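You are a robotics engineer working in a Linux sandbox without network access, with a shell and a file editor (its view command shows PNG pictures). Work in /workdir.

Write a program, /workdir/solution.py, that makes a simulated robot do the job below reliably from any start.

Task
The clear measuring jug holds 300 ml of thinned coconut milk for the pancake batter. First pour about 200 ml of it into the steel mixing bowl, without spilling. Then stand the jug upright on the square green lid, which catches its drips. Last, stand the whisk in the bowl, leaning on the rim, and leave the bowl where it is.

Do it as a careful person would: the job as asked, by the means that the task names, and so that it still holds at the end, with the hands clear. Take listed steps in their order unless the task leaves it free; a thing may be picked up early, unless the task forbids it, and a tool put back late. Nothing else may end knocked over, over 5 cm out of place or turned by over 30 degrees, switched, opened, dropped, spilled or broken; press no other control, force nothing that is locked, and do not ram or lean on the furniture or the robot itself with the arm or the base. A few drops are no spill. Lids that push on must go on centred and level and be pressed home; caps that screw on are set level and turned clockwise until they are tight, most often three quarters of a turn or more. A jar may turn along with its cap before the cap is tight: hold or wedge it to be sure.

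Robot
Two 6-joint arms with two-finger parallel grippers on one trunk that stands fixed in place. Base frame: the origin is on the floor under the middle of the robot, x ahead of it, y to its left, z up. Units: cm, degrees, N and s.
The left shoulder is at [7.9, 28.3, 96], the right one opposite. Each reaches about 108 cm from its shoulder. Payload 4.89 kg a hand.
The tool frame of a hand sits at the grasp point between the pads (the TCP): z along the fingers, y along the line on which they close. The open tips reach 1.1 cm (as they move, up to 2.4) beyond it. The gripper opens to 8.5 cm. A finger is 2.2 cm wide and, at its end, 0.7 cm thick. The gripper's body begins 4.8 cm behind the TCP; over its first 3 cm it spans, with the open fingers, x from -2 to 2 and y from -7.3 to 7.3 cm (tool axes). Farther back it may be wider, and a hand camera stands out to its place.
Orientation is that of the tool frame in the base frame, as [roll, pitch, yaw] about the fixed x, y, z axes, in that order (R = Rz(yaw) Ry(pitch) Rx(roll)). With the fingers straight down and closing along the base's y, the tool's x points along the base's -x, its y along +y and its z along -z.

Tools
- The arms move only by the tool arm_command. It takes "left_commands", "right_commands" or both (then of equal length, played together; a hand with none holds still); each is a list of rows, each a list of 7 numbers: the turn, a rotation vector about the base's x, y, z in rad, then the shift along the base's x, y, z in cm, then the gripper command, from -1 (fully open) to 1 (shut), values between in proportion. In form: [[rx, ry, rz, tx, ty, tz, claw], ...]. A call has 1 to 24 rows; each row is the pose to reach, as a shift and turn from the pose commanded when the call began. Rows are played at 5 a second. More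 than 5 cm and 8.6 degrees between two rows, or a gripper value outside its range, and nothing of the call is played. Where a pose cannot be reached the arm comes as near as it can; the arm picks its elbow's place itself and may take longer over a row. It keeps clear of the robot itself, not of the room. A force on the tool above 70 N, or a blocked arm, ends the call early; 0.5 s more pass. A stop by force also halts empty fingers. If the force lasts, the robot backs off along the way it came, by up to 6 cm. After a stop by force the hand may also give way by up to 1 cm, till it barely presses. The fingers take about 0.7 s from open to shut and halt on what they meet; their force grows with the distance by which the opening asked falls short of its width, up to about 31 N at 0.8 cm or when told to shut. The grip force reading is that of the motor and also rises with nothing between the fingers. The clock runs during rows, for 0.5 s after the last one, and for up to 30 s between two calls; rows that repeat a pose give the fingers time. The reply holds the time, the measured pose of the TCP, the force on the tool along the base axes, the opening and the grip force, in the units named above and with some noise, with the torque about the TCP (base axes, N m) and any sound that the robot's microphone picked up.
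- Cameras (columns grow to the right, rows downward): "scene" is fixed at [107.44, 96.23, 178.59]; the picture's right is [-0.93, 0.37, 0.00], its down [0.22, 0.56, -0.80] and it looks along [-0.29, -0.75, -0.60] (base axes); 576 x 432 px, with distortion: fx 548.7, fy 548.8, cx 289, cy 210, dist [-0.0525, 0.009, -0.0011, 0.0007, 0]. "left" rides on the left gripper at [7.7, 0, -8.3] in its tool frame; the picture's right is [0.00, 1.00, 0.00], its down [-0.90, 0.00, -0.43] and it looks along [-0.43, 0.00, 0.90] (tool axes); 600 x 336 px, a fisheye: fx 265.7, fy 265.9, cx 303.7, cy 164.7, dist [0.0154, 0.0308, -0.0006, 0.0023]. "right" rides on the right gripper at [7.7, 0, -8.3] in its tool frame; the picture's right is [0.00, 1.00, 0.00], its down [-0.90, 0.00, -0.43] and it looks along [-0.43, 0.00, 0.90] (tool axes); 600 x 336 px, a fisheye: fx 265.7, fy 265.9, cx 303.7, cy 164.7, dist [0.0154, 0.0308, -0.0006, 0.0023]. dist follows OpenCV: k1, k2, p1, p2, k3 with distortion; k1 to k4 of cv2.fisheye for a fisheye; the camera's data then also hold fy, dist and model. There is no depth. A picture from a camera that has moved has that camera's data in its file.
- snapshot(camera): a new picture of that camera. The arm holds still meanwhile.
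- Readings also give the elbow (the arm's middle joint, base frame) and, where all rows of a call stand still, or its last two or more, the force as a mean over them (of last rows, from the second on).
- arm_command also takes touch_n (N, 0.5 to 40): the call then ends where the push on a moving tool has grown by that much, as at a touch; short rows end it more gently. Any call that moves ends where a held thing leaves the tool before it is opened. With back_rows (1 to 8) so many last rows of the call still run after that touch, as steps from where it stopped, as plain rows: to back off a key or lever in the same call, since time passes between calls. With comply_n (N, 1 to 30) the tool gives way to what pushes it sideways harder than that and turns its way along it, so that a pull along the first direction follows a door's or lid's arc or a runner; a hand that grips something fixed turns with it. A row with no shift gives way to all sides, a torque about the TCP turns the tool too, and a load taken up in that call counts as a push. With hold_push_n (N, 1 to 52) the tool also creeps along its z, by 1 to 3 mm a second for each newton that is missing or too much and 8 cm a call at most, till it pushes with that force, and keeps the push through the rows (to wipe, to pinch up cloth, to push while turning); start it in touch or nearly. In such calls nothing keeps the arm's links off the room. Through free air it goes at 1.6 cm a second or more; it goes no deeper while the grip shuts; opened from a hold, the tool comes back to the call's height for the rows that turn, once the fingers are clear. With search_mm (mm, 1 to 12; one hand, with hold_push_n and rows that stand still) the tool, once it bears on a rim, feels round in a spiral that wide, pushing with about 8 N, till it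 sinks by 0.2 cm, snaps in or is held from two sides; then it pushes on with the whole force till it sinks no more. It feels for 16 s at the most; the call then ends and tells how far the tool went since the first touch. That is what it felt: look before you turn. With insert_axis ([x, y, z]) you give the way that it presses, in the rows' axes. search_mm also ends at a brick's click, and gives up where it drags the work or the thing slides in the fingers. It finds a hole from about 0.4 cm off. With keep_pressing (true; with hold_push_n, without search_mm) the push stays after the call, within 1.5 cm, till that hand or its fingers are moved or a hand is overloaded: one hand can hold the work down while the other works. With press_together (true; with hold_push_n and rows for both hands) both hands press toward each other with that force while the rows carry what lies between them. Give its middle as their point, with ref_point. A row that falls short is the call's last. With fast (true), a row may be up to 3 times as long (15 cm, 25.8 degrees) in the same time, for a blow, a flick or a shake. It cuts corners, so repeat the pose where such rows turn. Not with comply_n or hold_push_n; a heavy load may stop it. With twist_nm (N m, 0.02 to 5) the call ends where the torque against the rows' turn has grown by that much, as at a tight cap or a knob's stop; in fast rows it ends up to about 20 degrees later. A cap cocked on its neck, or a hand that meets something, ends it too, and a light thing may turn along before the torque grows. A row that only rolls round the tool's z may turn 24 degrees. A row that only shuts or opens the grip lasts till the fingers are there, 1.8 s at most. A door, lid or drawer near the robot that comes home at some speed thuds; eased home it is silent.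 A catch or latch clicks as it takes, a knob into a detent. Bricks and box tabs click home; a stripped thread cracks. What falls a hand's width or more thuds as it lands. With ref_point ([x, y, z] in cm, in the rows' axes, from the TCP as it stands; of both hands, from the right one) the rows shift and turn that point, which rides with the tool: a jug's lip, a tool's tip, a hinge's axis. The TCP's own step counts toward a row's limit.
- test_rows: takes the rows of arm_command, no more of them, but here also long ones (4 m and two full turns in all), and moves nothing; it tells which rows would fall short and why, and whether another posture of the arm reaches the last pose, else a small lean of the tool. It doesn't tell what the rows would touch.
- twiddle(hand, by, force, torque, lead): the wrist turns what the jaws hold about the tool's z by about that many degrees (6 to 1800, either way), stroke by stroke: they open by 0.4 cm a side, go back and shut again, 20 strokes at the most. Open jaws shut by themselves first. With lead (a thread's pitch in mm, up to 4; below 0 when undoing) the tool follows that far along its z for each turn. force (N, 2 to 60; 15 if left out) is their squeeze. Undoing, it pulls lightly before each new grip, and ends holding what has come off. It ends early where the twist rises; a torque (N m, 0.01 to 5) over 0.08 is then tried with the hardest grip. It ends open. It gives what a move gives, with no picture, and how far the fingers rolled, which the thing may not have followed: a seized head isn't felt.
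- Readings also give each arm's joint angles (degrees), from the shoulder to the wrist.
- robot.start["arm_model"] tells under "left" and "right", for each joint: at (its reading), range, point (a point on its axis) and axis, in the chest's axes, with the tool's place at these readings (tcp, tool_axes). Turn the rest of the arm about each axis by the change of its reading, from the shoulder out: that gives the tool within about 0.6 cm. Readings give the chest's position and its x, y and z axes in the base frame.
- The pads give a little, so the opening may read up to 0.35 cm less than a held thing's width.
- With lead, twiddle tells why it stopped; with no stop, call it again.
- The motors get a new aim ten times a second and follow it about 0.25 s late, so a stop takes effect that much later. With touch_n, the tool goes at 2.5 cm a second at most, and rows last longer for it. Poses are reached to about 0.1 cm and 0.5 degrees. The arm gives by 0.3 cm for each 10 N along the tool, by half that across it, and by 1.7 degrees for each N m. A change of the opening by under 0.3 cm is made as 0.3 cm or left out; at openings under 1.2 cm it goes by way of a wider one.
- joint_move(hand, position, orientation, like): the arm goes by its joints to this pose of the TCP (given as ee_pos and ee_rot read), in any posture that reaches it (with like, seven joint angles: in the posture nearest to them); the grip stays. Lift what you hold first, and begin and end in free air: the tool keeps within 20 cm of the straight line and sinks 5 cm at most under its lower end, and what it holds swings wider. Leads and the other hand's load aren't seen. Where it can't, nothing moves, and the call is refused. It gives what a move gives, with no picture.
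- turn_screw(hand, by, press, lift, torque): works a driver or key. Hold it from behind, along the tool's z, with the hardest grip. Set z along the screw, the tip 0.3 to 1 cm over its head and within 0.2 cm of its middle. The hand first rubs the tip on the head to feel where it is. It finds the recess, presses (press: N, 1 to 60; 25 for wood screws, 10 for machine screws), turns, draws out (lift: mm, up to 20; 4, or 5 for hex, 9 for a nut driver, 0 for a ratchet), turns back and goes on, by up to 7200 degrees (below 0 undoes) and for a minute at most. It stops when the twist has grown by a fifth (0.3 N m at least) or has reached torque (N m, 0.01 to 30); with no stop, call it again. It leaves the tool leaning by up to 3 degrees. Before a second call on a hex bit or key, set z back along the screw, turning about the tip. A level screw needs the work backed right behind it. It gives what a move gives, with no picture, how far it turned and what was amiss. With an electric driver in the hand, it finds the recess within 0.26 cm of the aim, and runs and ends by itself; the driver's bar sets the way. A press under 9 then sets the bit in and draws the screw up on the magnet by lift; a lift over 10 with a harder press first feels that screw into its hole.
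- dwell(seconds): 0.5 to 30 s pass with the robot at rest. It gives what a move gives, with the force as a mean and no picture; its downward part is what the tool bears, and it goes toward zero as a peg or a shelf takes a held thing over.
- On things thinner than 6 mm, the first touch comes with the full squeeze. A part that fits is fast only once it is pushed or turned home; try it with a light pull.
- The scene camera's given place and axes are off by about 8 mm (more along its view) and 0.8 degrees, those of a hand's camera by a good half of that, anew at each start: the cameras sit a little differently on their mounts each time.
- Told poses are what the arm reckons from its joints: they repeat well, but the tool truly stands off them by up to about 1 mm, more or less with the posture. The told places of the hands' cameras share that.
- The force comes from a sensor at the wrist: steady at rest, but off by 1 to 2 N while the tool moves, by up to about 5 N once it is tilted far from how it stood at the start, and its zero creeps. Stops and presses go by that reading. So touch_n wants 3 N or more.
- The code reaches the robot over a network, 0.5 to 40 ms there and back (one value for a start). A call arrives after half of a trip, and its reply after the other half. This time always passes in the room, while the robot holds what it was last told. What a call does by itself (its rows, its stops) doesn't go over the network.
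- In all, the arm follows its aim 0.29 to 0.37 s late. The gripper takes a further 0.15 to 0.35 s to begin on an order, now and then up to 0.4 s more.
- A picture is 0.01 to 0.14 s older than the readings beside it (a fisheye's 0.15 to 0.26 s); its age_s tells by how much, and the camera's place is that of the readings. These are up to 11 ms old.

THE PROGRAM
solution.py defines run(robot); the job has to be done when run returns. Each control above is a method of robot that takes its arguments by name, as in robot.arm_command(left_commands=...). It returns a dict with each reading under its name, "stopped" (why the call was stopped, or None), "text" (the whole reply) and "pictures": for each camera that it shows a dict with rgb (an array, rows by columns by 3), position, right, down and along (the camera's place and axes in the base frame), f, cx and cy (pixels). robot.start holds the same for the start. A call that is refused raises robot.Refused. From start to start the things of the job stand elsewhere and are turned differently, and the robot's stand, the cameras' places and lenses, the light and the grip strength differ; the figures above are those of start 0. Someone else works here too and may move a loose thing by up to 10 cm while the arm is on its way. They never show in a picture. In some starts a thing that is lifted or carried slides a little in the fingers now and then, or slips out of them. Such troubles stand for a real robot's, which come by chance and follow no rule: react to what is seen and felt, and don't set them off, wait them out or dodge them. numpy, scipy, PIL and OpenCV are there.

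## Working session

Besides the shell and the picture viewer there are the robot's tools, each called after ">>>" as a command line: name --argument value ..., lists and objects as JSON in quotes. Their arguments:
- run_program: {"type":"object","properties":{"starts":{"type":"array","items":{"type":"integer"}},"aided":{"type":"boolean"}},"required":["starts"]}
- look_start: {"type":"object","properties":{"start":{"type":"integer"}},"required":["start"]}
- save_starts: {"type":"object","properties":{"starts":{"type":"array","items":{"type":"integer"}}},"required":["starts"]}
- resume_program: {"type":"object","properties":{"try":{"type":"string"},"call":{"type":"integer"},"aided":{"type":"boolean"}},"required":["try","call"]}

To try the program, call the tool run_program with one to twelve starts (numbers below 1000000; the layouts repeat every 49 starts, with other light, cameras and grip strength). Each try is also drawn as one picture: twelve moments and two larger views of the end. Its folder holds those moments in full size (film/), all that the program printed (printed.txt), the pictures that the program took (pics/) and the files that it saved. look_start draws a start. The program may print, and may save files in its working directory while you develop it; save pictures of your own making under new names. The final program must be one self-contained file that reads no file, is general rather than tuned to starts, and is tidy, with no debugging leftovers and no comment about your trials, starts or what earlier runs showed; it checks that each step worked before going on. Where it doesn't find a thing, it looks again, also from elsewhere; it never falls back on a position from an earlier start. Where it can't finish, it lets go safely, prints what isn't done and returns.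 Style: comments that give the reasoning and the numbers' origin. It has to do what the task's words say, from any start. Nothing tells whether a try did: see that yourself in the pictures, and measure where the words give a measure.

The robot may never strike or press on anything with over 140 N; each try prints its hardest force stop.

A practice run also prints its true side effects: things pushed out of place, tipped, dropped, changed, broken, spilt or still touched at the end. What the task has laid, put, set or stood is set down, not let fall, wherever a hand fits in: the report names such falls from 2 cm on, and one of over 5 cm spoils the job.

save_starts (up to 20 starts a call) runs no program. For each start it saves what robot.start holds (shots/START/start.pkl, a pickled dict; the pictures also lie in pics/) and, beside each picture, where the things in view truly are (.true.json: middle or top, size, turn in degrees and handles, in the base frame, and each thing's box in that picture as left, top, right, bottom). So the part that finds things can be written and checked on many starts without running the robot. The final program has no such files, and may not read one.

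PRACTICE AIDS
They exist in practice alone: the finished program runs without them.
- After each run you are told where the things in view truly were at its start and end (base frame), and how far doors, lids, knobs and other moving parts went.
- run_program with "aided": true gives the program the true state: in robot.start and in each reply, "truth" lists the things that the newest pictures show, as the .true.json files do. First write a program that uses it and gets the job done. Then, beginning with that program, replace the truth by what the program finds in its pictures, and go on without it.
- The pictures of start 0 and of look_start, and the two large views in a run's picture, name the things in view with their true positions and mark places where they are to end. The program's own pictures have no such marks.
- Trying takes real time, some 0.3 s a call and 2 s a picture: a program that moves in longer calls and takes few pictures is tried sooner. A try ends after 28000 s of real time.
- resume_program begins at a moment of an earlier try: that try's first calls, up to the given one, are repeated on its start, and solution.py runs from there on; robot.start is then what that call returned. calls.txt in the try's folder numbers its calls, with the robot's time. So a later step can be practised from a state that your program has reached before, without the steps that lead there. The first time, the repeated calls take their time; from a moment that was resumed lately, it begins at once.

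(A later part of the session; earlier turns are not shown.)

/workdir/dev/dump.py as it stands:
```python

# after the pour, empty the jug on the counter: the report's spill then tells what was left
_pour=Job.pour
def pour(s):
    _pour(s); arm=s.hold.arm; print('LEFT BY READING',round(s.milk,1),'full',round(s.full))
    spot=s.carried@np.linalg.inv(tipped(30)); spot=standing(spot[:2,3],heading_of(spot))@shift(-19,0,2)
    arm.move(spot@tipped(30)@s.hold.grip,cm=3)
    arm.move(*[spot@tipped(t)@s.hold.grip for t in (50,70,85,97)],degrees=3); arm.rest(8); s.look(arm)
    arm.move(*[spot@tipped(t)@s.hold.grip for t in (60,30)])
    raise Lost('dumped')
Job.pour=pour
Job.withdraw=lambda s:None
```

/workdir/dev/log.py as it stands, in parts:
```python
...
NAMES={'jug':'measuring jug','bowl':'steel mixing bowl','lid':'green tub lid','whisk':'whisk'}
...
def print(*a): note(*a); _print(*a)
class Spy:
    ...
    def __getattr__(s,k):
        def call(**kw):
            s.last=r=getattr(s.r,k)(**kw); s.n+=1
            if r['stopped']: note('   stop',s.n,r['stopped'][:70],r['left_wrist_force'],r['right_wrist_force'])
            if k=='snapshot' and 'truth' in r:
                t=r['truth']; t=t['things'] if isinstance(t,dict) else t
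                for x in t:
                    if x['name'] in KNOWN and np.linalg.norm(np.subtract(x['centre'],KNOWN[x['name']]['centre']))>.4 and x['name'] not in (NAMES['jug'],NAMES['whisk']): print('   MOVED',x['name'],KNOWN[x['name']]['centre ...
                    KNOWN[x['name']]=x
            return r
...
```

>>> run_program --starts '[90,97,55,71,57,59,64,68]' --aided true

```text
start 90: the program crashed; ended at 10 s after 7 calls; force stops 0; side effects: none; picture: runs/022_start90/film.png
truly, at the start (base frame, cm): measuring jug middle [81.5, 11.3, 86.3], turned -80.0 degrees; steel mixing bowl middle [88.1, 44.9, 85.7], turned -102.0 degrees; green tub lid middle [57.6, -42.7, 80.5], turned 80.0 degrees; whisk middle [61.5, 11.6, 82.7], turned 89.0 degrees; mixing bowl top [88.1, 44.9, 80.4], turned -102.0 degrees
truly, at the end (base frame, cm): measuring jug middle [81.5, 11.3, 86.3], turned -80.0 degrees; steel mixing bowl middle [88.1, 44.9, 85.7], turned -102.0 degrees; green tub lid middle [57.6, -42.7, 80.5], turned 80.0 degrees; whisk middle [61.5, 11.6, 82.7], turned 89.0 degrees; mixing bowl top [88.1, 44.9, 80.4], turned -102.0 degrees; square tub middle [84.5, -39.5, 84.1], turned -82.0 degrees; spoon middle [97.5, -46.5, 80.9], turned 60.0 degrees; open coconut milk pack middle [105.4, -17.0, 83.2], turned -68.0 degrees
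Traceback (most recent call last):
  File "solution.py", line 1382, in run
    try: _run(spy)
         ~~~~^^^^^
  File "solution.py", line 1314, in run
    job.work()
    ~~~~~~~~^^
  File "solution.py", line 1294, in work
    self.survey()
    ~~~~~~~~~~~^^
  File "solution.py", line 970, in survey
    views.append(self.look(arm))
                 ~~~~~~~~~^^^^^
  File "solution.py", line 933, in look
    return self.eyes.view(arm.side, arm.reading("gripper_width"))
           ~~~~~~~~~~~~~~^^^^^^^^^^^^^^^^^^^^^^^^^^^^^^^^^^^^^^^^
  File "solution.py", line 1346, in view
    v=_view(s,camera,opening); v.i=len(LOG)
  File "solution.py", line 671, in view
    view = View(camera, self.robot.snapshot(camera=camera)["pictures"][camera], opening)
                        ~~~~~~~~~~~~~~~~~~~^^^^^^^^^^^^^^^
  File "solution.py", line 1340, in call
    if x['name'] in KNOWN and np.linalg.norm(np.subtract(x['centre'],KNOWN[x['name']]['centre']))>.4 and x['name'] not in (NAMES['jug'],NAMES['whisk']): print('   MOVED',x['name'],KNOWN[x['name']]['centre'],x['centre'])
                                                         ~^^^^^^^^^^
KeyError: 'centre'

During handling of the above exception, another exception occurred:

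Traceback (most recent call last):
  File "solution.py", line 1384, in run
    print('time',spy.last['time'],'cpu',round(time.process_time()-t0),'calls',spy.n); pickle.dump(LOG,open('views.pkl','wb')); pickle.dump(SEES,open('sees.pkl','wb')); open('log.txt','w').write('\n'.join(LINES)+'\n')
                 ~~~~~~~~^^^^^^^^
KeyError: 'time'

start 97: the program crashed; ended at 9 s after 7 calls; force stops 0; side effects: none; picture: runs/022_start97/film.png
truly, at the start (base frame, cm): measuring jug middle [76.7, -0.8, 86.3], turned -138.0 degrees; steel mixing bowl middle [87.7, 35.4, 85.7], turned -66.0 degrees; green tub lid middle [52.5, -36.6, 80.5], turned 164.0 degrees; whisk middle [53.6, 19.4, 82.7], turned 118.0 degrees; mixing bowl top [87.7, 35.4, 80.4], turned -66.0 degrees; square tub middle [79.5, -34.5, 84.1], turned -82.0 degrees
truly, at the end (base frame, cm): measuring jug middle [76.7, -0.8, 86.3], turned -138.0 degrees; steel mixing bowl middle [87.7, 35.4, 85.7], turned -66.0 degrees; green tub lid middle [52.5, -36.6, 80.5], turned 164.0 degrees; whisk middle [53.6, 19.4, 82.7], turned 118.0 degrees; mixing bowl top [87.7, 35.4, 80.4], turned -66.0 degrees; square tub middle [79.5, -34.5, 84.1], turned -82.0 degrees; spoon middle [92.5, -41.5, 80.9], turned 60.0 degrees; oil dish middle [90.0, -56.0, 81.5], turned -90.0 degrees; open coconut milk pack middle [100.4, -12.0, 83.2], turned -68.0 degrees
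Traceback (most recent call last):
  File "solution.py", line 1382, in run
    try: _run(spy)
         ~~~~^^^^^
  File "solution.py", line 1314, in run
    job.work()
    ~~~~~~~~^^
  File "solution.py", line 1294, in work
    self.survey()
    ~~~~~~~~~~~^^
  File "solution.py", line 970, in survey
    views.append(self.look(arm))
                 ~~~~~~~~~^^^^^
  File "solution.py", line 933, in look
    return self.eyes.view(arm.side, arm.reading("gripper_width"))
           ~~~~~~~~~~~~~~^^^^^^^^^^^^^^^^^^^^^^^^^^^^^^^^^^^^^^^^
  File "solution.py", line 1346, in view
    v=_view(s,camera,opening); v.i=len(LOG)
  File "solution.py", line 671, in view
    view = View(camera, self.robot.snapshot(camera=camera)["pictures"][camera], opening)
                        ~~~~~~~~~~~~~~~~~~~^^^^^^^^^^^^^^^
  File "solution.py", line 1340, in call
    if x['name'] in KNOWN and np.linalg.norm(np.subtract(x['centre'],KNOWN[x['name']]['centre']))>.4 and x['name'] not in (NAMES['jug'],NAMES['whisk']): print('   MOVED',x['name'],KNOWN[x['name']]['centre'],x['centre'])
                                                         ~^^^^^^^^^^
KeyError: 'centre'

During handling of the above exception, another exception occurred:

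Traceback (most recent call last):
  File "solution.py", line 1384, in run
    print('time',spy.last['time'],'cpu',round(time.process_time()-t0),'calls',spy.n); pickle.dump(LOG,open('views.pkl','wb')); pickle.dump(SEES,open('sees.pkl','wb')); open('log.txt','w').write('\n'.join(LINES)+'\n')
                 ~~~~~~~~^^^^^^^^
KeyError: 'time'

start 55: the program crashed; ended at 9 s after 7 calls; force stops 0; side effects: none; picture: runs/022_start55/film.png
truly, at the start (base frame, cm): measuring jug middle [95.0, 21.0, 86.3], turned -3.0 degrees; steel mixing bowl middle [83.0, 48.3, 85.7], turned -70.0 degrees; green tub lid middle [62.5, -30.7, 80.5], turned -16.0 degrees; whisk middle [61.8, 3.9, 82.7], turned 127.0 degrees; mixing bowl top [83.0, 48.3, 80.4], turned -70.0 degrees
truly, at the end (base frame, cm): measuring jug middle [95.0, 21.0, 86.3], turned -3.0 degrees; steel mixing bowl middle [83.0, 48.3, 85.7], turned -70.0 degrees; green tub lid middle [62.5, -30.7, 80.5], turned -16.0 degrees; whisk middle [61.8, 3.9, 82.7], turned 127.0 degrees; mixing bowl top [83.0, 48.3, 80.4], turned -70.0 degrees; square tub middle [84.5, -34.5, 84.1], turned -82.0 degrees; spoon middle [97.5, -41.5, 80.9], turned 60.0 degrees; oil dish middle [95.0, -56.0, 81.5], turned -90.0 degrees
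Traceback (most recent call last):
  File "solution.py", line 1382, in run
    try: _run(spy)
         ~~~~^^^^^
  File "solution.py", line 1314, in run
    job.work()
    ~~~~~~~~^^
  File "solution.py", line 1294, in work
    self.survey()
    ~~~~~~~~~~~^^
  File "solution.py", line 970, in survey
    views.append(self.look(arm))
                 ~~~~~~~~~^^^^^
  File "solution.py", line 933, in look
    return self.eyes.view(arm.side, arm.reading("gripper_width"))
           ~~~~~~~~~~~~~~^^^^^^^^^^^^^^^^^^^^^^^^^^^^^^^^^^^^^^^^
  File "solution.py", line 1346, in view
    v=_view(s,camera,opening); v.i=len(LOG)
  File "solution.py", line 671, in view
    view = View(camera, self.robot.snapshot(camera=camera)["pictures"][camera], opening)
                        ~~~~~~~~~~~~~~~~~~~^^^^^^^^^^^^^^^
  File "solution.py", line 1340, in call
    if x['name'] in KNOWN and np.linalg.norm(np.subtract(x['centre'],KNOWN[x['name']]['centre']))>.4 and x['name'] not in (NAMES['jug'],NAMES['whisk']): print('   MOVED',x['name'],KNOWN[x['name']]['centre'],x['centre'])
                                                         ~^^^^^^^^^^
KeyError: 'centre'

During handling of the above exception, another exception occurred:

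Traceback (most recent call last):
  File "solution.py", line 1384, in run
    print('time',spy.last['time'],'cpu',round(time.process_time()-t0),'calls',spy.n); pickle.dump(LOG,open('views.pkl','wb')); pickle.dump(SEES,open('sees.pkl','wb')); open('log.txt','w').write('\n'.join(LINES)+'\n')
                 ~~~~~~~~^^^^^^^^
KeyError: 'time'

start 71: the program crashed; ended at 10 s after 7 calls; force stops 0; side effects: none; picture: runs/022_start71/film.png
truly, at the start (base frame, cm): measuring jug middle [90.8, -6.0, 86.3], turned -15.0 degrees; steel mixing bowl middle [96.2, 34.3, 85.7], turned -73.0 degrees; green tub lid middle [67.3, -20.7, 80.5], turned -60.0 degrees; whisk middle [68.4, 12.1, 82.7], turned 111.0 degrees; mixing bowl top [96.2, 34.3, 80.4], turned -73.0 degrees
truly, at the end (base frame, cm): measuring jug middle [90.8, -6.0, 86.3], turned -15.0 degrees; steel mixing bowl middle [96.2, 34.3, 85.7], turned -73.0 degrees; green tub lid middle [67.3, -20.7, 80.5], turned -60.0 degrees; whisk middle [68.4, 12.1, 82.7], turned 111.0 degrees; mixing bowl top [96.2, 34.3, 80.4], turned -73.0 degrees; square tub middle [89.5, -34.5, 84.1], turned -82.0 degrees; spoon middle [102.5, -41.5, 80.9], turned 60.0 degrees
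Traceback (most recent call last):
  File "solution.py", line 1382, in run
    try: _run(spy)
         ~~~~^^^^^
  File "solution.py", line 1314, in run
    job.work()
    ~~~~~~~~^^
  File "solution.py", line 1294, in work
    self.survey()
    ~~~~~~~~~~~^^
  File "solution.py", line 970, in survey
    views.append(self.look(arm))
                 ~~~~~~~~~^^^^^
  File "solution.py", line 933, in look
    return self.eyes.view(arm.side, arm.reading("gripper_width"))
           ~~~~~~~~~~~~~~^^^^^^^^^^^^^^^^^^^^^^^^^^^^^^^^^^^^^^^^
  File "solution.py", line 1346, in view
    v=_view(s,camera,opening); v.i=len(LOG)
  File "solution.py", line 671, in view
    view = View(camera, self.robot.snapshot(camera=camera)["pictures"][camera], opening)
                        ~~~~~~~~~~~~~~~~~~~^^^^^^^^^^^^^^^
  File "solution.py", line 1340, in call
    if x['name'] in KNOWN and np.linalg.norm(np.subtract(x['centre'],KNOWN[x['name']]['centre']))>.4 and x['name'] not in (NAMES['jug'],NAMES['whisk']): print('   MOVED',x['name'],KNOWN[x['name']]['centre'],x['centre'])
                                                         ~^^^^^^^^^^
KeyError: 'centre'

During handling of the above exception, another exception occurred:

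Traceback (most recent call last):
  File "solution.py", line 1384, in run
    print('time',spy.last['time'],'cpu',round(time.process_time()-t0),'calls',spy.n); pickle.dump(LOG,open('views.pkl','wb')); pickle.dump(SEES,open('sees.pkl','wb')); open('log.txt','w').write('\n'.join(LINES)+'\n')
                 ~~~~~~~~^^^^^^^^
KeyError: 'time'

start 57: the program crashed; ended at 104 s after 56 calls; force stops 0; side effects: jug is still touched; picture: runs/022_start57/film.png
truly, at the start (base frame, cm): measuring jug middle [86.3, -13.8, 86.3], turned 100.0 degrees; steel mixing bowl middle [95.7, 42.4, 85.7], turned -157.0 degrees; green tub lid middle [63.9, -37.7, 80.5], turned 83.0 degrees; whisk middle [65.3, -6.7, 82.7], turned -57.0 degrees
truly, at the end (base frame, cm): measuring jug middle [105.0, 54.5, 103.8], turned 53.0 degrees; steel mixing bowl middle [95.7, 42.4, 85.7], turned -157.0 degrees; green tub lid middle [63.9, -37.7, 80.5], turned 83.0 degrees; whisk middle [65.3, -6.7, 82.7], turned -57.0 degrees; mixing bowl top [95.7, 42.4, 80.4], turned -157.0 degrees; bag of flour middle [126.5, 58.1, 89.9], turned -82.0 degrees; kitchen scale middle [90.0, 71.5, 80.9], turned -87.0 degrees; flour tub middle [123.0, 74.0, 84.1], turned -96.0 degrees; egg middle [124.2, 38.2, 82.6], turned -117.0 degrees; egg middle [122.3, 33.2, 82.6], turned -95.0 degrees; side plate middle [122.5, 35.0, 81.3], turned -90.0 degrees
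   MOVED egg [124.2, 38.2, 82.6] [122.3, 33.2, 82.6]
   MOVED egg [122.3, 33.2, 82.6] [124.2, 38.2, 82.6]
   MOVED egg [124.2, 38.2, 82.6] [122.3, 33.2, 82.6]
   MOVED egg [122.3, 33.2, 82.6] [124.2, 38.2, 82.6]
   MOVED egg [124.2, 38.2, 82.6] [122.3, 33.2, 82.6]
time 104.2 cpu 25 calls 56
Traceback (most recent call last):
  File "solution.py", line 1382, in run
    try: _run(spy)
         ~~~~^^^^^
  File "solution.py", line 1314, in run
    job.work()
    ~~~~~~~~^^
  File "solution.py", line 1299, in work
    step()
    ~~~~^^
  File "solution.py", line 1389, in pour
    _pour(s); arm=s.hold.arm; print('LEFT BY READING',round(s.milk,1),'full',round(s.full))
    ~~~~~^^^
  File "solution.py", line 1211, in pour
    milk = self.read_milk(spot, self.milk)
  File "solution.py", line 1196, in read_milk
    sightings.append(self.see_grip("tipped jug", [expected - 25, expected, expected + 25]))
                     ~~~~~~~~~~~~~^^^^^^^^^^^^^^^^^^^^^^^^^^^^^^^^^^^^^^^^^^^^^^^^^^^^^^^^
  File "solution.py", line 1365, in see_grip
    k=len(SEES); before=s.carried; r=_grip(s,kind,volumes)
                                     ~~~~~^^^^^^^^^^^^^^^^
  File "solution.py", line 1063, in see_grip
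    views = [self.look(arm)]
             ~~~~~~~~~^^^^^
  File "solution.py", line 933, in look
    return self.eyes.view(arm.side, arm.reading("gripper_width"))
           ~~~~~~~~~~~~~~^^^^^^^^^^^^^^^^^^^^^^^^^^^^^^^^^^^^^^^^
  File "solution.py", line 1346, in view
    v=_view(s,camera,opening); v.i=len(LOG)
  File "solution.py", line 671, in view
    view = View(camera, self.robot.snapshot(camera=camera)["pictures"][camera], opening)
                        ~~~~~~~~~~~~~~~~~~~^^^^^^^^^^^^^^^
  File "solution.py", line 1340, in call
    if x['name'] in KNOWN and np.linalg.norm(np.subtract(x['centre'],KNOWN[x['name']]['centre']))>.4 and x['name'] not in (NAMES['jug'],NAMES['whisk']): print('   MOVED',x['name'],KNOWN[x['name']]['centre'],x['centre'])
                                                         ~^^^^^^^^^^
KeyError: 'centre'

start 59: the program crashed; ended at 9 s after 7 calls; force stops 0; side effects: none; picture: runs/022_start59/film.png
truly, at the start (base frame, cm): measuring jug middle [79.8, -16.0, 86.3], turned -85.0 degrees; steel mixing bowl middle [77.6, 27.6, 85.7], turned 113.0 degrees; green tub lid middle [62.7, -25.7, 80.5], turned 80.0 degrees; whisk middle [55.8, 6.8, 82.7], turned 87.0 degrees; mixing bowl top [77.6, 27.6, 80.4], turned 113.0 degrees
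truly, at the end (base frame, cm): measuring jug middle [79.8, -16.0, 86.3], turned -85.0 degrees; steel mixing bowl middle [77.6, 27.6, 85.7], turned 113.0 degrees; green tub lid middle [62.7, -25.7, 80.5], turned 80.0 degrees; whisk middle [55.8, 6.8, 82.7], turned 87.0 degrees; mixing bowl top [77.6, 27.6, 80.4], turned 113.0 degrees; square tub middle [84.5, -39.5, 84.1], turned -82.0 degrees; spoon middle [97.5, -46.5, 80.9], turned 60.0 degrees; open coconut milk pack middle [105.4, -17.0, 83.2], turned -68.0 degrees
Traceback (most recent call last):
  File "solution.py", line 1382, in run
    try: _run(spy)
         ~~~~^^^^^
  File "solution.py", line 1314, in run
    job.work()
    ~~~~~~~~^^
  File "solution.py", line 1294, in work
    self.survey()
    ~~~~~~~~~~~^^
  File "solution.py", line 970, in survey
    views.append(self.look(arm))
                 ~~~~~~~~~^^^^^
  File "solution.py", line 933, in look
    return self.eyes.view(arm.side, arm.reading("gripper_width"))
           ~~~~~~~~~~~~~~^^^^^^^^^^^^^^^^^^^^^^^^^^^^^^^^^^^^^^^^
  File "solution.py", line 1346, in view
    v=_view(s,camera,opening); v.i=len(LOG)
  File "solution.py", line 671, in view
    view = View(camera, self.robot.snapshot(camera=camera)["pictures"][camera], opening)
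                        ~~~~~~~~~~~~~~~~~~~^^^^^^^^^^^^^^^
  File "solution.py", line 1340, in call
    if x['name'] in KNOWN and np.linalg.norm(np.subtract(x['centre'],KNOWN[x['name']]['centre']))>.4 and x['name'] not in (NAMES['jug'],NAMES['whisk']): print('   MOVED',x['name'],KNOWN[x['name']]['centre'],x['centre'])
                                                         ~^^^^^^^^^^
KeyError: 'centre'

During handling of the above exception, another exception occurred:

Traceback (most recent call last):
  File "solution.py", line 1384, in run
    print('time',spy.last['time'],'cpu',round(time.process_time()-t0),'calls',spy.n); pickle.dump(LOG,open('views.pkl','wb')); pickle.dump(SEES,open('sees.pkl','wb')); open('log.txt','w').write('\n'.join(LINES)+'\n')
                 ~~~~~~~~^^^^^^^^
KeyError: 'time'

start 64: the program crashed; ended at 9 s after 7 calls; force stops 0; side effects: none; picture: runs/022_start64/film.png
truly, at the start (base frame, cm): measuring jug middle [96.1, 6.9, 86.3], turned -3.0 degrees; steel mixing bowl middle [89.3, 38.1, 85.7], turned -139.0 degrees; green tub lid middle [62.4, -24.6, 80.5], turned -89.0 degrees; whisk middle [66.8, -2.0, 82.7], turned 10.0 degrees; mixing bowl top [89.3, 38.1, 80.4], turned -139.0 degrees
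truly, at the end (base frame, cm): measuring jug middle [96.1, 6.9, 86.3], turned -3.0 degrees; steel mixing bowl middle [89.3, 38.1, 85.7], turned -139.0 degrees; green tub lid middle [62.4, -24.6, 80.5], turned -89.0 degrees; whisk middle [66.8, -2.0, 82.7], turned 10.0 degrees; mixing bowl top [89.3, 38.1, 80.4], turned -139.0 degrees; square tub middle [84.5, -34.5, 84.1], turned -82.0 degrees; spoon middle [97.5, -41.5, 80.9], turned 60.0 degrees; oil dish middle [95.0, -56.0, 81.5], turned -90.0 degrees
Traceback (most recent call last):
  File "solution.py", line 1382, in run
    try: _run(spy)
         ~~~~^^^^^
  File "solution.py", line 1314, in run
    job.work()
    ~~~~~~~~^^
  File "solution.py", line 1294, in work
    self.survey()
    ~~~~~~~~~~~^^
  File "solution.py", line 970, in survey
    views.append(self.look(arm))
                 ~~~~~~~~~^^^^^
  File "solution.py", line 933, in look
    return self.eyes.view(arm.side, arm.reading("gripper_width"))
           ~~~~~~~~~~~~~~^^^^^^^^^^^^^^^^^^^^^^^^^^^^^^^^^^^^^^^^
  File "solution.py", line 1346, in view
    v=_view(s,camera,opening); v.i=len(LOG)
  File "solution.py", line 671, in view
    view = View(camera, self.robot.snapshot(camera=camera)["pictures"][camera], opening)
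                        ~~~~~~~~~~~~~~~~~~~^^^^^^^^^^^^^^^
  File "solution.py", line 1340, in call
    if x['name'] in KNOWN and np.linalg.norm(np.subtract(x['centre'],KNOWN[x['name']]['centre']))>.4 and x['name'] not in (NAMES['jug'],NAMES['whisk']): print('   MOVED',x['name'],KNOWN[x['name']]['centre'],x['centre'])
                                                         ~^^^^^^^^^^
KeyError: 'centre'

During handling of the above exception, another exception occurred:

Traceback (most recent call last):
  File "solution.py", line 1384, in run
    print('time',spy.last['time'],'cpu',round(time.process_time()-t0),'calls',spy.n); pickle.dump(LOG,open('views.pkl','wb')); pickle.dump(SEES,open('sees.pkl','wb')); open('log.txt','w').write('\n'.join(LINES)+'\n')
                 ~~~~~~~~^^^^^^^^
KeyError: 'time'

start 68: the program crashed; ended at 10 s after 7 calls; force stops 0; side effects: none; picture: runs/022_start68/film.png
truly, at the start (base frame, cm): measuring jug middle [81.5, -0.2, 86.3], turned -178.0 degrees; steel mixing bowl middle [91.6, 22.8, 85.7], turned -164.0 degrees; green tub lid middle [62.7, -30.2, 80.5], turned -49.0 degrees; whisk middle [65.8, 11.7, 82.7], turned 98.0 degrees; mixing bowl top [91.6, 22.8, 80.4], turned -164.0 degrees
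truly, at the end (base frame, cm): measuring jug middle [81.5, -0.2, 86.3], turned -178.0 degrees; steel mixing bowl middle [91.6, 22.8, 85.7], turned -164.0 degrees; green tub lid middle [62.7, -30.2, 80.5], turned -49.0 degrees; whisk middle [65.8, 11.7, 82.7], turned 98.0 degrees; mixing bowl top [91.6, 22.8, 80.4], turned -164.0 degrees; square tub middle [84.5, -39.5, 84.1], turned -82.0 degrees; spoon middle [97.5, -46.5, 80.9], turned 60.0 degrees; open coconut milk pack middle [105.4, -17.0, 83.2], turned -68.0 degrees
Traceback (most recent call last):
  File "solution.py", line 1382, in run
    try: _run(spy)
         ~~~~^^^^^
  File "solution.py", line 1314, in run
    job.work()
    ~~~~~~~~^^
  File "solution.py", line 1294, in work
    self.survey()
    ~~~~~~~~~~~^^
  File "solution.py", line 970, in survey
    views.append(self.look(arm))
                 ~~~~~~~~~^^^^^
  File "solution.py", line 933, in look
    return self.eyes.view(arm.side, arm.reading("gripper_width"))
           ~~~~~~~~~~~~~~^^^^^^^^^^^^^^^^^^^^^^^^^^^^^^^^^^^^^^^^
  File "solution.py", line 1346, in view
    v=_view(s,camera,opening); v.i=len(LOG)
  File "solution.py", line 671, in view
    view = View(camera, self.robot.snapshot(camera=camera)["pictures"][camera], opening)
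                        ~~~~~~~~~~~~~~~~~~~^^^^^^^^^^^^^^^
  File "solution.py", line 1340, in call
    if x['name'] in KNOWN and np.linalg.norm(np.subtract(x['centre'],KNOWN[x['name']]['centre']))>.4 and x['name'] not in (NAMES['jug'],NAMES['whisk']): print('   MOVED',x['name'],KNOWN[x['name']]['centre'],x['centre'])
                                                         ~^^^^^^^^^^
KeyError: 'centre'

During handling of the above exception, another exception occurred:

Traceback (most recent call last):
  File "solution.py", line 1384, in run
    print('time',spy.last['time'],'cpu',round(time.process_time()-t0),'calls',spy.n); pickle.dump(LOG,open('views.pkl','wb')); pickle.dump(SEES,open('sees.pkl','wb')); open('log.txt','w').write('\n'.join(LINES)+'\n')
                 ~~~~~~~~^^^^^^^^
KeyError: 'time'
```

```bash
cd /workdir; rm -rf runs/022_*/pics; python3 - <<'E'
s=open('dev/log.py').read()
a=s.index("                    if x['name'] in KNOWN and"); b=s.index("                    KNOWN[x['name']]=x")
s=s[:a]+"""                    if x['name'] in KNOWN and x['name'] in (NAMES['bowl'],NAMES['lid']) and np.linalg.norm(np.subtract(x['centre'],KNOWN[x['name']]['centre']))>.4: print('   MOVED',x['name'],KNOWN[x['name']]['centre'],x['centre'])\n"""+s[b:]
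s=s.replace("spy.last['time']","spy.last.get('time')")
open('dev/log.py','w').write(s)
E
mkdir -p /tmp/old; mv runs/022_* /tmp/old/; cat src/*.py dev/log.py dev/dump.py > solution.py
```

```text
(no output)
```

>>> run_program --starts '[90]' --aided true

```text
start 90: the program ran to its end; ended at 169 s after 87 calls; force stops 0; side effects: spilled 100 ml or g; jug is still touched; something was spilt; picture: runs/023_start90/film.png
truly, at the start (base frame, cm): measuring jug middle [81.5, 11.3, 86.3], turned -80.0 degrees; steel mixing bowl middle [88.1, 44.9, 85.7], turned -102.0 degrees; green tub lid middle [57.6, -42.7, 80.5], turned 80.0 degrees; whisk middle [61.5, 11.6, 82.7], turned 89.0 degrees; mixing bowl top [88.1, 44.9, 80.4], turned -102.0 degrees
truly, at the end (base frame, cm): measuring jug middle [85.2, 10.9, 101.7], turned -97.0 degrees; steel mixing bowl middle [88.1, 44.9, 85.7], turned -102.0 degrees; green tub lid middle [57.6, -42.7, 80.5], turned 80.0 degrees; whisk middle [61.5, 11.6, 82.7], turned 89.0 degrees; mixing bowl top [88.1, 44.9, 80.4], turned -102.0 degrees; open coconut milk pack middle [105.4, -17.0, 83.2], turned -68.0 degrees; teaspoon middle [119.0, 14.0, 80.7], turned -86.0 degrees
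truly, parts that move: kitchen scale tare button slides from 0 (shut) to 2 (open) mm: -0 at the start, -0 to -0 on the way, -0 at the end
LEFT BY READING 98.5 full 300
Trouble: dumped.
Not done: standing the jug on the lid; standing the whisk in the bowl.
time 168.7 cpu 26 calls 87
```

>>> run_program --starts '[97,55,71,57,59,64,68,73]' --aided true

```text
start 97: the program ran to its end; ended at 153 s after 78 calls; force stops 0; side effects: spilled 98 ml or g; jug is still touched; something was spilt; picture: runs/024_start97/film.png
truly, at the start (base frame, cm): measuring jug middle [76.7, -0.8, 86.3], turned -138.0 degrees; steel mixing bowl middle [87.7, 35.4, 85.7], turned -66.0 degrees; green tub lid middle [52.5, -36.6, 80.5], turned 164.0 degrees; whisk middle [53.6, 19.4, 82.7], turned 118.0 degrees; mixing bowl top [87.7, 35.4, 80.4], turned -66.0 degrees; square tub middle [79.5, -34.5, 84.1], turned -82.0 degrees
truly, at the end (base frame, cm): measuring jug middle [70.9, 5.0, 101.8], turned -120.0 degrees; steel mixing bowl middle [87.7, 35.4, 85.7], turned -66.0 degrees; green tub lid middle [52.5, -36.6, 80.5], turned 164.0 degrees; whisk middle [53.6, 19.4, 82.7], turned 118.0 degrees; mixing bowl top [87.7, 35.4, 80.4], turned -66.0 degrees
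LEFT BY READING 101.9 full 300
Trouble: dumped.
Not done: standing the jug on the lid; standing the whisk in the bowl.
time 152.7 cpu 27 calls 78

start 55: the program ran to its end; ended at 197 s after 106 calls; force stops 0; side effects: spilled 97 ml or g; jug is still touched; something was spilt; picture: runs/024_start55/film.png
truly, at the start (base frame, cm): measuring jug middle [95.0, 21.0, 86.3], turned -3.0 degrees; steel mixing bowl middle [83.0, 48.3, 85.7], turned -70.0 degrees; green tub lid middle [62.5, -30.7, 80.5], turned -16.0 degrees; whisk middle [61.8, 3.9, 82.7], turned 127.0 degrees; mixing bowl top [83.0, 48.3, 80.4], turned -70.0 degrees
truly, at the end (base frame, cm): measuring jug middle [66.1, 18.7, 102.1], turned -122.0 degrees; steel mixing bowl middle [83.0, 48.3, 85.7], turned -70.0 degrees; green tub lid middle [62.5, -30.7, 80.5], turned -16.0 degrees; whisk middle [61.8, 3.9, 82.7], turned 127.0 degrees; mixing bowl top [83.0, 48.3, 80.4], turned -70.0 degrees
truly, parts that move: kitchen scale tare button slides from 0 (shut) to 2 (open) mm: -0 at the start, -0 to -0 on the way, -0 at the end
LEFT BY READING 97.8 full 300
Trouble: dumped.
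Not done: standing the jug on the lid; standing the whisk in the bowl.
time 196.9 cpu 36 calls 106

start 71: the program ran to its end; ended at 375 s after 214 calls; force stops 0; side effects: none; picture: runs/024_start71/film.png
truly, at the start (base frame, cm): measuring jug middle [90.8, -6.0, 86.3], turned -15.0 degrees; steel mixing bowl middle [96.2, 34.3, 85.7], turned -73.0 degrees; green tub lid middle [67.3, -20.7, 80.5], turned -60.0 degrees; whisk middle [68.4, 12.1, 82.7], turned 111.0 degrees; mixing bowl top [96.2, 34.3, 80.4], turned -73.0 degrees
truly, at the end (base frame, cm): measuring jug middle [67.9, -21.1, 87.0], turned -58.0 degrees; steel mixing bowl middle [96.2, 34.3, 85.7], turned -73.0 degrees; green tub lid middle [67.5, -20.7, 80.5], turned -60.0 degrees; whisk middle [101.0, 31.4, 90.1], turned 147.0 degrees; mixing bowl top [96.2, 34.3, 80.4], turned -73.0 degrees; egg middle [127.2, 38.3, 82.6], turned -95.0 degrees; teaspoon middle [124.0, 19.0, 80.7], turned -86.0 degrees; side plate middle [127.5, 40.0, 81.3], turned -90.0 degrees; egg middle [129.2, 43.3, 82.6], turned -117.0 degrees; sugar dish middle [131.0, 24.5, 82.0], turned -90.0 degrees; salt dish middle [132.5, 13.7, 81.3], turned -90.0 degrees; lid middle [133.0, 4.5, 87.4], turned -90.0 degrees; pasta pandan bottle middle [133.0, 4.5, 84.0], turned -90.0 degrees
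LEFT BY READING 101.5 full 300
Trouble: the left arm stopped: out of reach.
Done, with 198 ml poured.
time None cpu 60 calls 214

start 57: the program ran to its end; ended at 323 s after 184 calls; force stops 0; side effects: none; picture: runs/024_start57/film.png
truly, at the start (base frame, cm): measuring jug middle [86.3, -13.8, 86.3], turned 100.0 degrees; steel mixing bowl middle [95.7, 42.4, 85.7], turned -157.0 degrees; green tub lid middle [63.9, -37.7, 80.5], turned 83.0 degrees; whisk middle [65.3, -6.7, 82.7], turned -57.0 degrees
truly, at the end (base frame, cm): measuring jug middle [64.2, -37.0, 87.0], turned 73.0 degrees; steel mixing bowl middle [95.7, 42.4, 85.7], turned -157.0 degrees; green tub lid middle [63.9, -37.7, 80.5], turned 83.0 degrees; whisk middle [90.3, 44.1, 90.1], turned -18.0 degrees; mixing bowl top [95.7, 42.4, 80.4], turned -157.0 degrees; kitchen scale tare button middle [81.7, 65.5, 81.9], slid to -0.0 (shut 0.0, open 0.2); kitchen scale middle [90.0, 71.5, 80.9], turned -87.0 degrees
truly, parts that move: kitchen scale tare button slides from 0 (shut) to 2 (open) mm: -0 at the start, -0 to -0 on the way, -0 at the end
LEFT BY READING 96.0 full 300
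Trouble: the left arm stopped: out of reach.
Done, with 204 ml poured.
time None cpu 53 calls 184

start 59: the program ran to its end; ended at 160 s after 80 calls; force stops 0; side effects: spilled 96 ml or g; jug is still touched; something was spilt; picture: runs/024_start59/film.png
truly, at the start (base frame, cm): measuring jug middle [79.8, -16.0, 86.3], turned -85.0 degrees; steel mixing bowl middle [77.6, 27.6, 85.7], turned 113.0 degrees; green tub lid middle [62.7, -25.7, 80.5], turned 80.0 degrees; whisk middle [55.8, 6.8, 82.7], turned 87.0 degrees; mixing bowl top [77.6, 27.6, 80.4], turned 113.0 degrees
truly, at the end (base frame, cm): measuring jug middle [94.7, -1.9, 102.2], turned -58.0 degrees; steel mixing bowl middle [78.9, 28.6, 85.7], turned 116.0 degrees; green tub lid middle [62.7, -25.7, 80.5], turned 80.0 degrees; whisk middle [55.8, 6.8, 82.7], turned 87.0 degrees; mixing bowl top [78.9, 28.6, 80.4], turned 116.0 degrees; open coconut milk pack middle [105.4, -17.0, 83.2], turned -68.0 degrees; lid middle [128.0, -0.5, 87.4], turned -90.0 degrees; teaspoon middle [119.0, 14.0, 80.7], turned -86.0 degrees; sealed coconut milk pack middle [127.6, -10.8, 84.0], turned -102.0 degrees; pasta pandan bottle middle [128.0, -0.5, 84.0], turned -90.0 degrees; square tub middle [84.5, -39.5, 84.1], turned -82.0 degrees
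LEFT BY READING 101.9 full 300
   MOVED steel mixing bowl [77.6, 27.6, 85.7] [78.3, 28.4, 86.1]
Trouble: dumped.
Not done: standing the jug on the lid; standing the whisk in the bowl.
time 159.7 cpu 29 calls 80

start 64: the program ran to its end; ended at 509 s after 298 calls; force stops 0; side effects: none; picture: runs/024_start64/film.png
truly, at the start (base frame, cm): measuring jug middle [96.1, 6.9, 86.3], turned -3.0 degrees; steel mixing bowl middle [89.3, 38.1, 85.7], turned -139.0 degrees; green tub lid middle [62.4, -24.6, 80.5], turned -89.0 degrees; whisk middle [66.8, -2.0, 82.7], turned 10.0 degrees; mixing bowl top [89.3, 38.1, 80.4], turned -139.0 degrees
truly, at the end (base frame, cm): measuring jug middle [62.4, -25.3, 87.0], turned -90.0 degrees; steel mixing bowl middle [89.3, 38.1, 85.7], turned -139.0 degrees; green tub lid middle [62.4, -24.6, 80.5], turned -89.0 degrees; whisk middle [89.6, 33.4, 90.3], turned 94.0 degrees; mixing bowl top [89.3, 38.1, 80.4], turned -139.0 degrees; egg middle [122.3, 38.2, 82.6], turned -95.0 degrees; teaspoon middle [119.0, 19.0, 80.7], turned -86.0 degrees; side plate middle [122.5, 40.0, 81.3], turned -90.0 degrees; egg middle [124.2, 43.2, 82.6], turned -117.0 degrees; sugar dish middle [126.0, 24.5, 82.0], turned -90.0 degrees
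Trouble: the jug does not sit well in the fingers.
LEFT BY READING 100.3 full 300
Trouble: the left arm stopped: out of reach.
Trouble: the left arm stopped: stopped in row 5 (left hand): the held thing left the tool; the commanded pose is now the measured one.
Done, with 200 ml poured.
time None cpu 99 calls 298

start 68: the program ran to its end; ended at 620 s after 342 calls; force stops 0; side effects: spilled 89 ml or g; something was spilt; picture: runs/024_start68/film.png
truly, at the start (base frame, cm): measuring jug middle [81.5, -0.2, 86.3], turned -178.0 degrees; steel mixing bowl middle [91.6, 22.8, 85.7], turned -164.0 degrees; green tub lid middle [62.7, -30.2, 80.5], turned -49.0 degrees; whisk middle [65.8, 11.7, 82.7], turned 98.0 degrees; mixing bowl top [91.6, 22.8, 80.4], turned -164.0 degrees
truly, at the end (base frame, cm): measuring jug middle [62.2, -30.0, 87.0], turned 164.0 degrees; steel mixing bowl middle [91.6, 22.8, 85.7], turned -164.0 degrees; green tub lid middle [62.8, -30.2, 80.5], turned -49.0 degrees; whisk middle [92.9, 17.1, 90.1], turned 104.0 degrees; mixing bowl top [91.6, 22.8, 80.4], turned -164.0 degrees; teaspoon middle [119.0, 14.0, 80.7], turned -86.0 degrees; egg middle [122.3, 33.2, 82.6], turned -95.0 degrees; sugar dish middle [126.0, 19.5, 82.0], turned -90.0 degrees; side plate middle [122.5, 35.0, 81.3], turned -90.0 degrees; salt dish middle [127.5, 8.7, 81.3], turned -90.0 degrees; open coconut milk pack middle [105.4, -17.0, 83.2], turned -68.0 degrees; lid middle [128.0, -0.5, 87.4], turned -90.0 degrees; pasta pandan bottle middle [128.0, -0.5, 84.0], turned -90.0 degrees
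LEFT BY READING 94.4 full 300
Trouble: the left arm stopped: out of reach.
Trouble: the left arm stopped: out of reach.
Trouble: the left arm stopped: stopped in row 5 (left hand): the held thing left the tool; the commanded pose is now the measured one.
Done, with 206 ml poured.
time None cpu 123 calls 342

start 73: the program ran to its end; ended at 349 s after 185 calls; force stops 0; side effects: spilled 107 ml or g; jug is still touched; something was spilt; picture: runs/024_start73/film.png
truly, at the start (base frame, cm): measuring jug middle [83.3, 0.2, 86.3], turned 113.0 degrees; steel mixing bowl middle [93.4, 40.2, 85.7], turned 175.0 degrees; green tub lid middle [64.4, -31.9, 80.5], turned -48.0 degrees; whisk middle [56.7, 5.6, 82.7], turned 46.0 degrees; mixing bowl top [93.4, 40.2, 80.4], turned 175.0 degrees
truly, at the end (base frame, cm): measuring jug middle [90.4, 6.2, 101.8], turned -97.0 degrees; steel mixing bowl middle [93.4, 40.2, 85.7], turned 175.0 degrees; green tub lid middle [64.4, -31.9, 80.5], turned -48.0 degrees; whisk middle [56.7, 5.6, 82.7], turned 46.0 degrees; mixing bowl top [93.4, 40.2, 80.4], turned 175.0 degrees; open coconut milk pack middle [100.4, -17.0, 83.2], turned -68.0 degrees; teaspoon middle [114.0, 14.0, 80.7], turned -86.0 degrees; lid middle [123.0, -0.5, 87.4], turned -90.0 degrees; pasta pandan bottle middle [123.0, -0.5, 84.0], turned -90.0 degrees; salt dish middle [122.5, 8.7, 81.3], turned -90.0 degrees; sealed coconut milk pack middle [122.6, -10.8, 84.0], turned -102.0 degrees; sugar dish middle [121.0, 19.5, 82.0], turned -90.0 degrees
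truly, parts that move: kitchen scale tare button slides from 0 (shut) to 2 (open) mm: -0 at the start, -0 to -0 on the way, -0 at the end
Trouble: the left arm stopped: out of reach.
LEFT BY READING 105.0 full 300
Trouble: dumped.
Not done: standing the jug on the lid; standing the whisk in the bowl.
time 348.9 cpu 56 calls 185
```

```bash
cd /workdir; cut -c1-170 runs/024_start73/log.txt | grep -v "see \(bowl\|lid\)"; grep -n "reach" runs/024_start73/calls.txt | cut -c1-400 | head; head -3 runs/024_start73/calls.txt | cut -c1-300
```

```text
  24 see jug v0+7 0.55 err [ 0.05 -0.07 -0.05] h+1 tilt 0.0/0 307ml
  24 see jug v0+7 0.55 err [ 0.06 -0.07 -0.05] h+1 tilt 0.0/0 306ml
  24 see whisk v0+7 0.46 err [-0.01 -0.22  0.  ] h+1 tilt 0.0/0
  30 see jug v7+3 0.57 err [ 0.11 -0.03 -0.05] h+1 tilt 0.0/0 297ml
  30 see jug v7+3 0.56 err [ 0.12 -0.04 -0.05] h+1 tilt 0.0/0 295ml
  37 held jug v10 0.67 err [-0.03  0.02 -0.11] h+1 tilt 0.8/0 was 0.0 slid 0.1 w0.56 314ml exp 300 F [0.4, 0.0, -4.7]
  51 tipped jug v14 0.54 err [-0.25 -0.   -0.28] h+2 tilt 38.1/39 was 42.0 slid 0.2 w0.48 281ml exp 300 F [1.0, 0.2, -4.6]
  pour at 60.9
  58 tipped jug v15 0.46 err [-0.08 -0.06 -0.07] h+2 tilt 41.9/43 was 42.0 slid 0.0 w0.48 161ml exp 170 F [1.0, 0.1, -3.5]
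  pour at 64.3
  65 tipped jug v16 0.47 err [-0.03 -0.07  0.1 ] h+3 tilt 43.6/43 was 42.0 slid -0.3 w0.48 107ml exp 115 F [0.8, 0.7, -2.8]
  pour at 64.9
  72 tipped jug v17 0.45 err [-0.03  0.    0.14] h+2 tilt 41.0/41 was 42.0 slid -0.2 w0.48 107ml exp 100 F [0.5, 0.1, -2.5]
  pour at 64.5
  79 tipped jug v18 0.47 err [ 0.02 -0.04  0.13] h+2 tilt 42.6/42 was 42.0 slid -0.3 w0.48 107ml exp 100 F [0.9, 0.0, -2.6]
  pour at 65.1
  86 tipped jug v19 0.46 err [ 0.06 -0.07  0.16] h+2 tilt 42.6/42 was 42.0 slid -0.4 w0.48 105ml exp 100 F [0.8, 0.7, -2.5]
  pour at 65.5
  93 tipped jug v20 0.47 err [ 0.02 -0.11  0.21] h+3 tilt 41.8/41 was 42.0 slid -0.3 w0.48 106ml exp 100 F [1.0, 0.6, -2.8]
  pour at 65.8
  100 tipped jug v21 0.46 err [-0.02 -0.09  0.03] h+2 tilt 39.9/40 was 42.0 slid -0.2 w0.48 106ml exp 100 F [1.1, -0.1, -2.7]
  pour at 64.1
  107 tipped jug v22 0.44 err [-0.03 -0.1  -0.14] h+1 tilt 38.7/40 was 42.0 slid 0.1 w0.45 109ml exp 100 F [0.8, 0.4, -2.5]
Trouble: the left arm stopped: out of reach.
  116 held jug v23 0.57 err [-0.01  0.1  -0.18] h-0 tilt 2.9/3 was 0.0 slid 0.1 w0.39 120ml exp 109 F [0.4, 0.6, -1.9]
   stop 118 stopped in row 9 (left hand): the force on the tool changed by as much [0.4, 0.5, -1.1] [-1.0, -0.8, -0.8]
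  146 see jug v24+7 0.54 err [ 0.04  0.1  -0.05] h-1 tilt 0.0/0 102ml
  146 see jug v24+7 0.54 err [ 0.05  0.1  -0.05] h-2 tilt 0.0/0 102ml
  146 see whisk v24+7 0.46 err [ 0.04 -0.2   0.  ] h+0 tilt 0.0/0
  152 see jug v31+3 0.56 err [ 0.08  0.04 -0.05] h+1 tilt 0.0/0 100ml
  152 see jug v31+3 0.56 err [ 0.07  0.03 -0.05] h+2 tilt 0.0/0 99ml
  159 held jug v34 0.67 err [ 0.17  0.   -0.42] h+1 tilt 0.6/0 was 0.0 slid 0.4 w0.56 105ml exp 109 F [0.2, 0.4, -2.7]
  173 tipped jug v38 0.41 err [-0.14 -0.06 -0.05] h+2 tilt 40.6/42 was 42.0 slid 0.0 w0.56 106ml exp 109 F [0.3, 0.1, -2.3]
  177 tipped jug v39 0.42 err [-0.13 -0.05  0.08] h+0 tilt 36.7/37 was 36.0 slid -0.0 w0.56 105ml exp 109 F [0.8, -0.1, -2.5]
LEFT BY READING 105.0 full 300
Trouble: dumped.
Not done: standing the jug on the lid; standing the whisk in the bowl.
time 348.9 cpu 56 calls 185
1 2.7 s arm_command
2 4.2 s arm_command
3 5.2 s dwell
```

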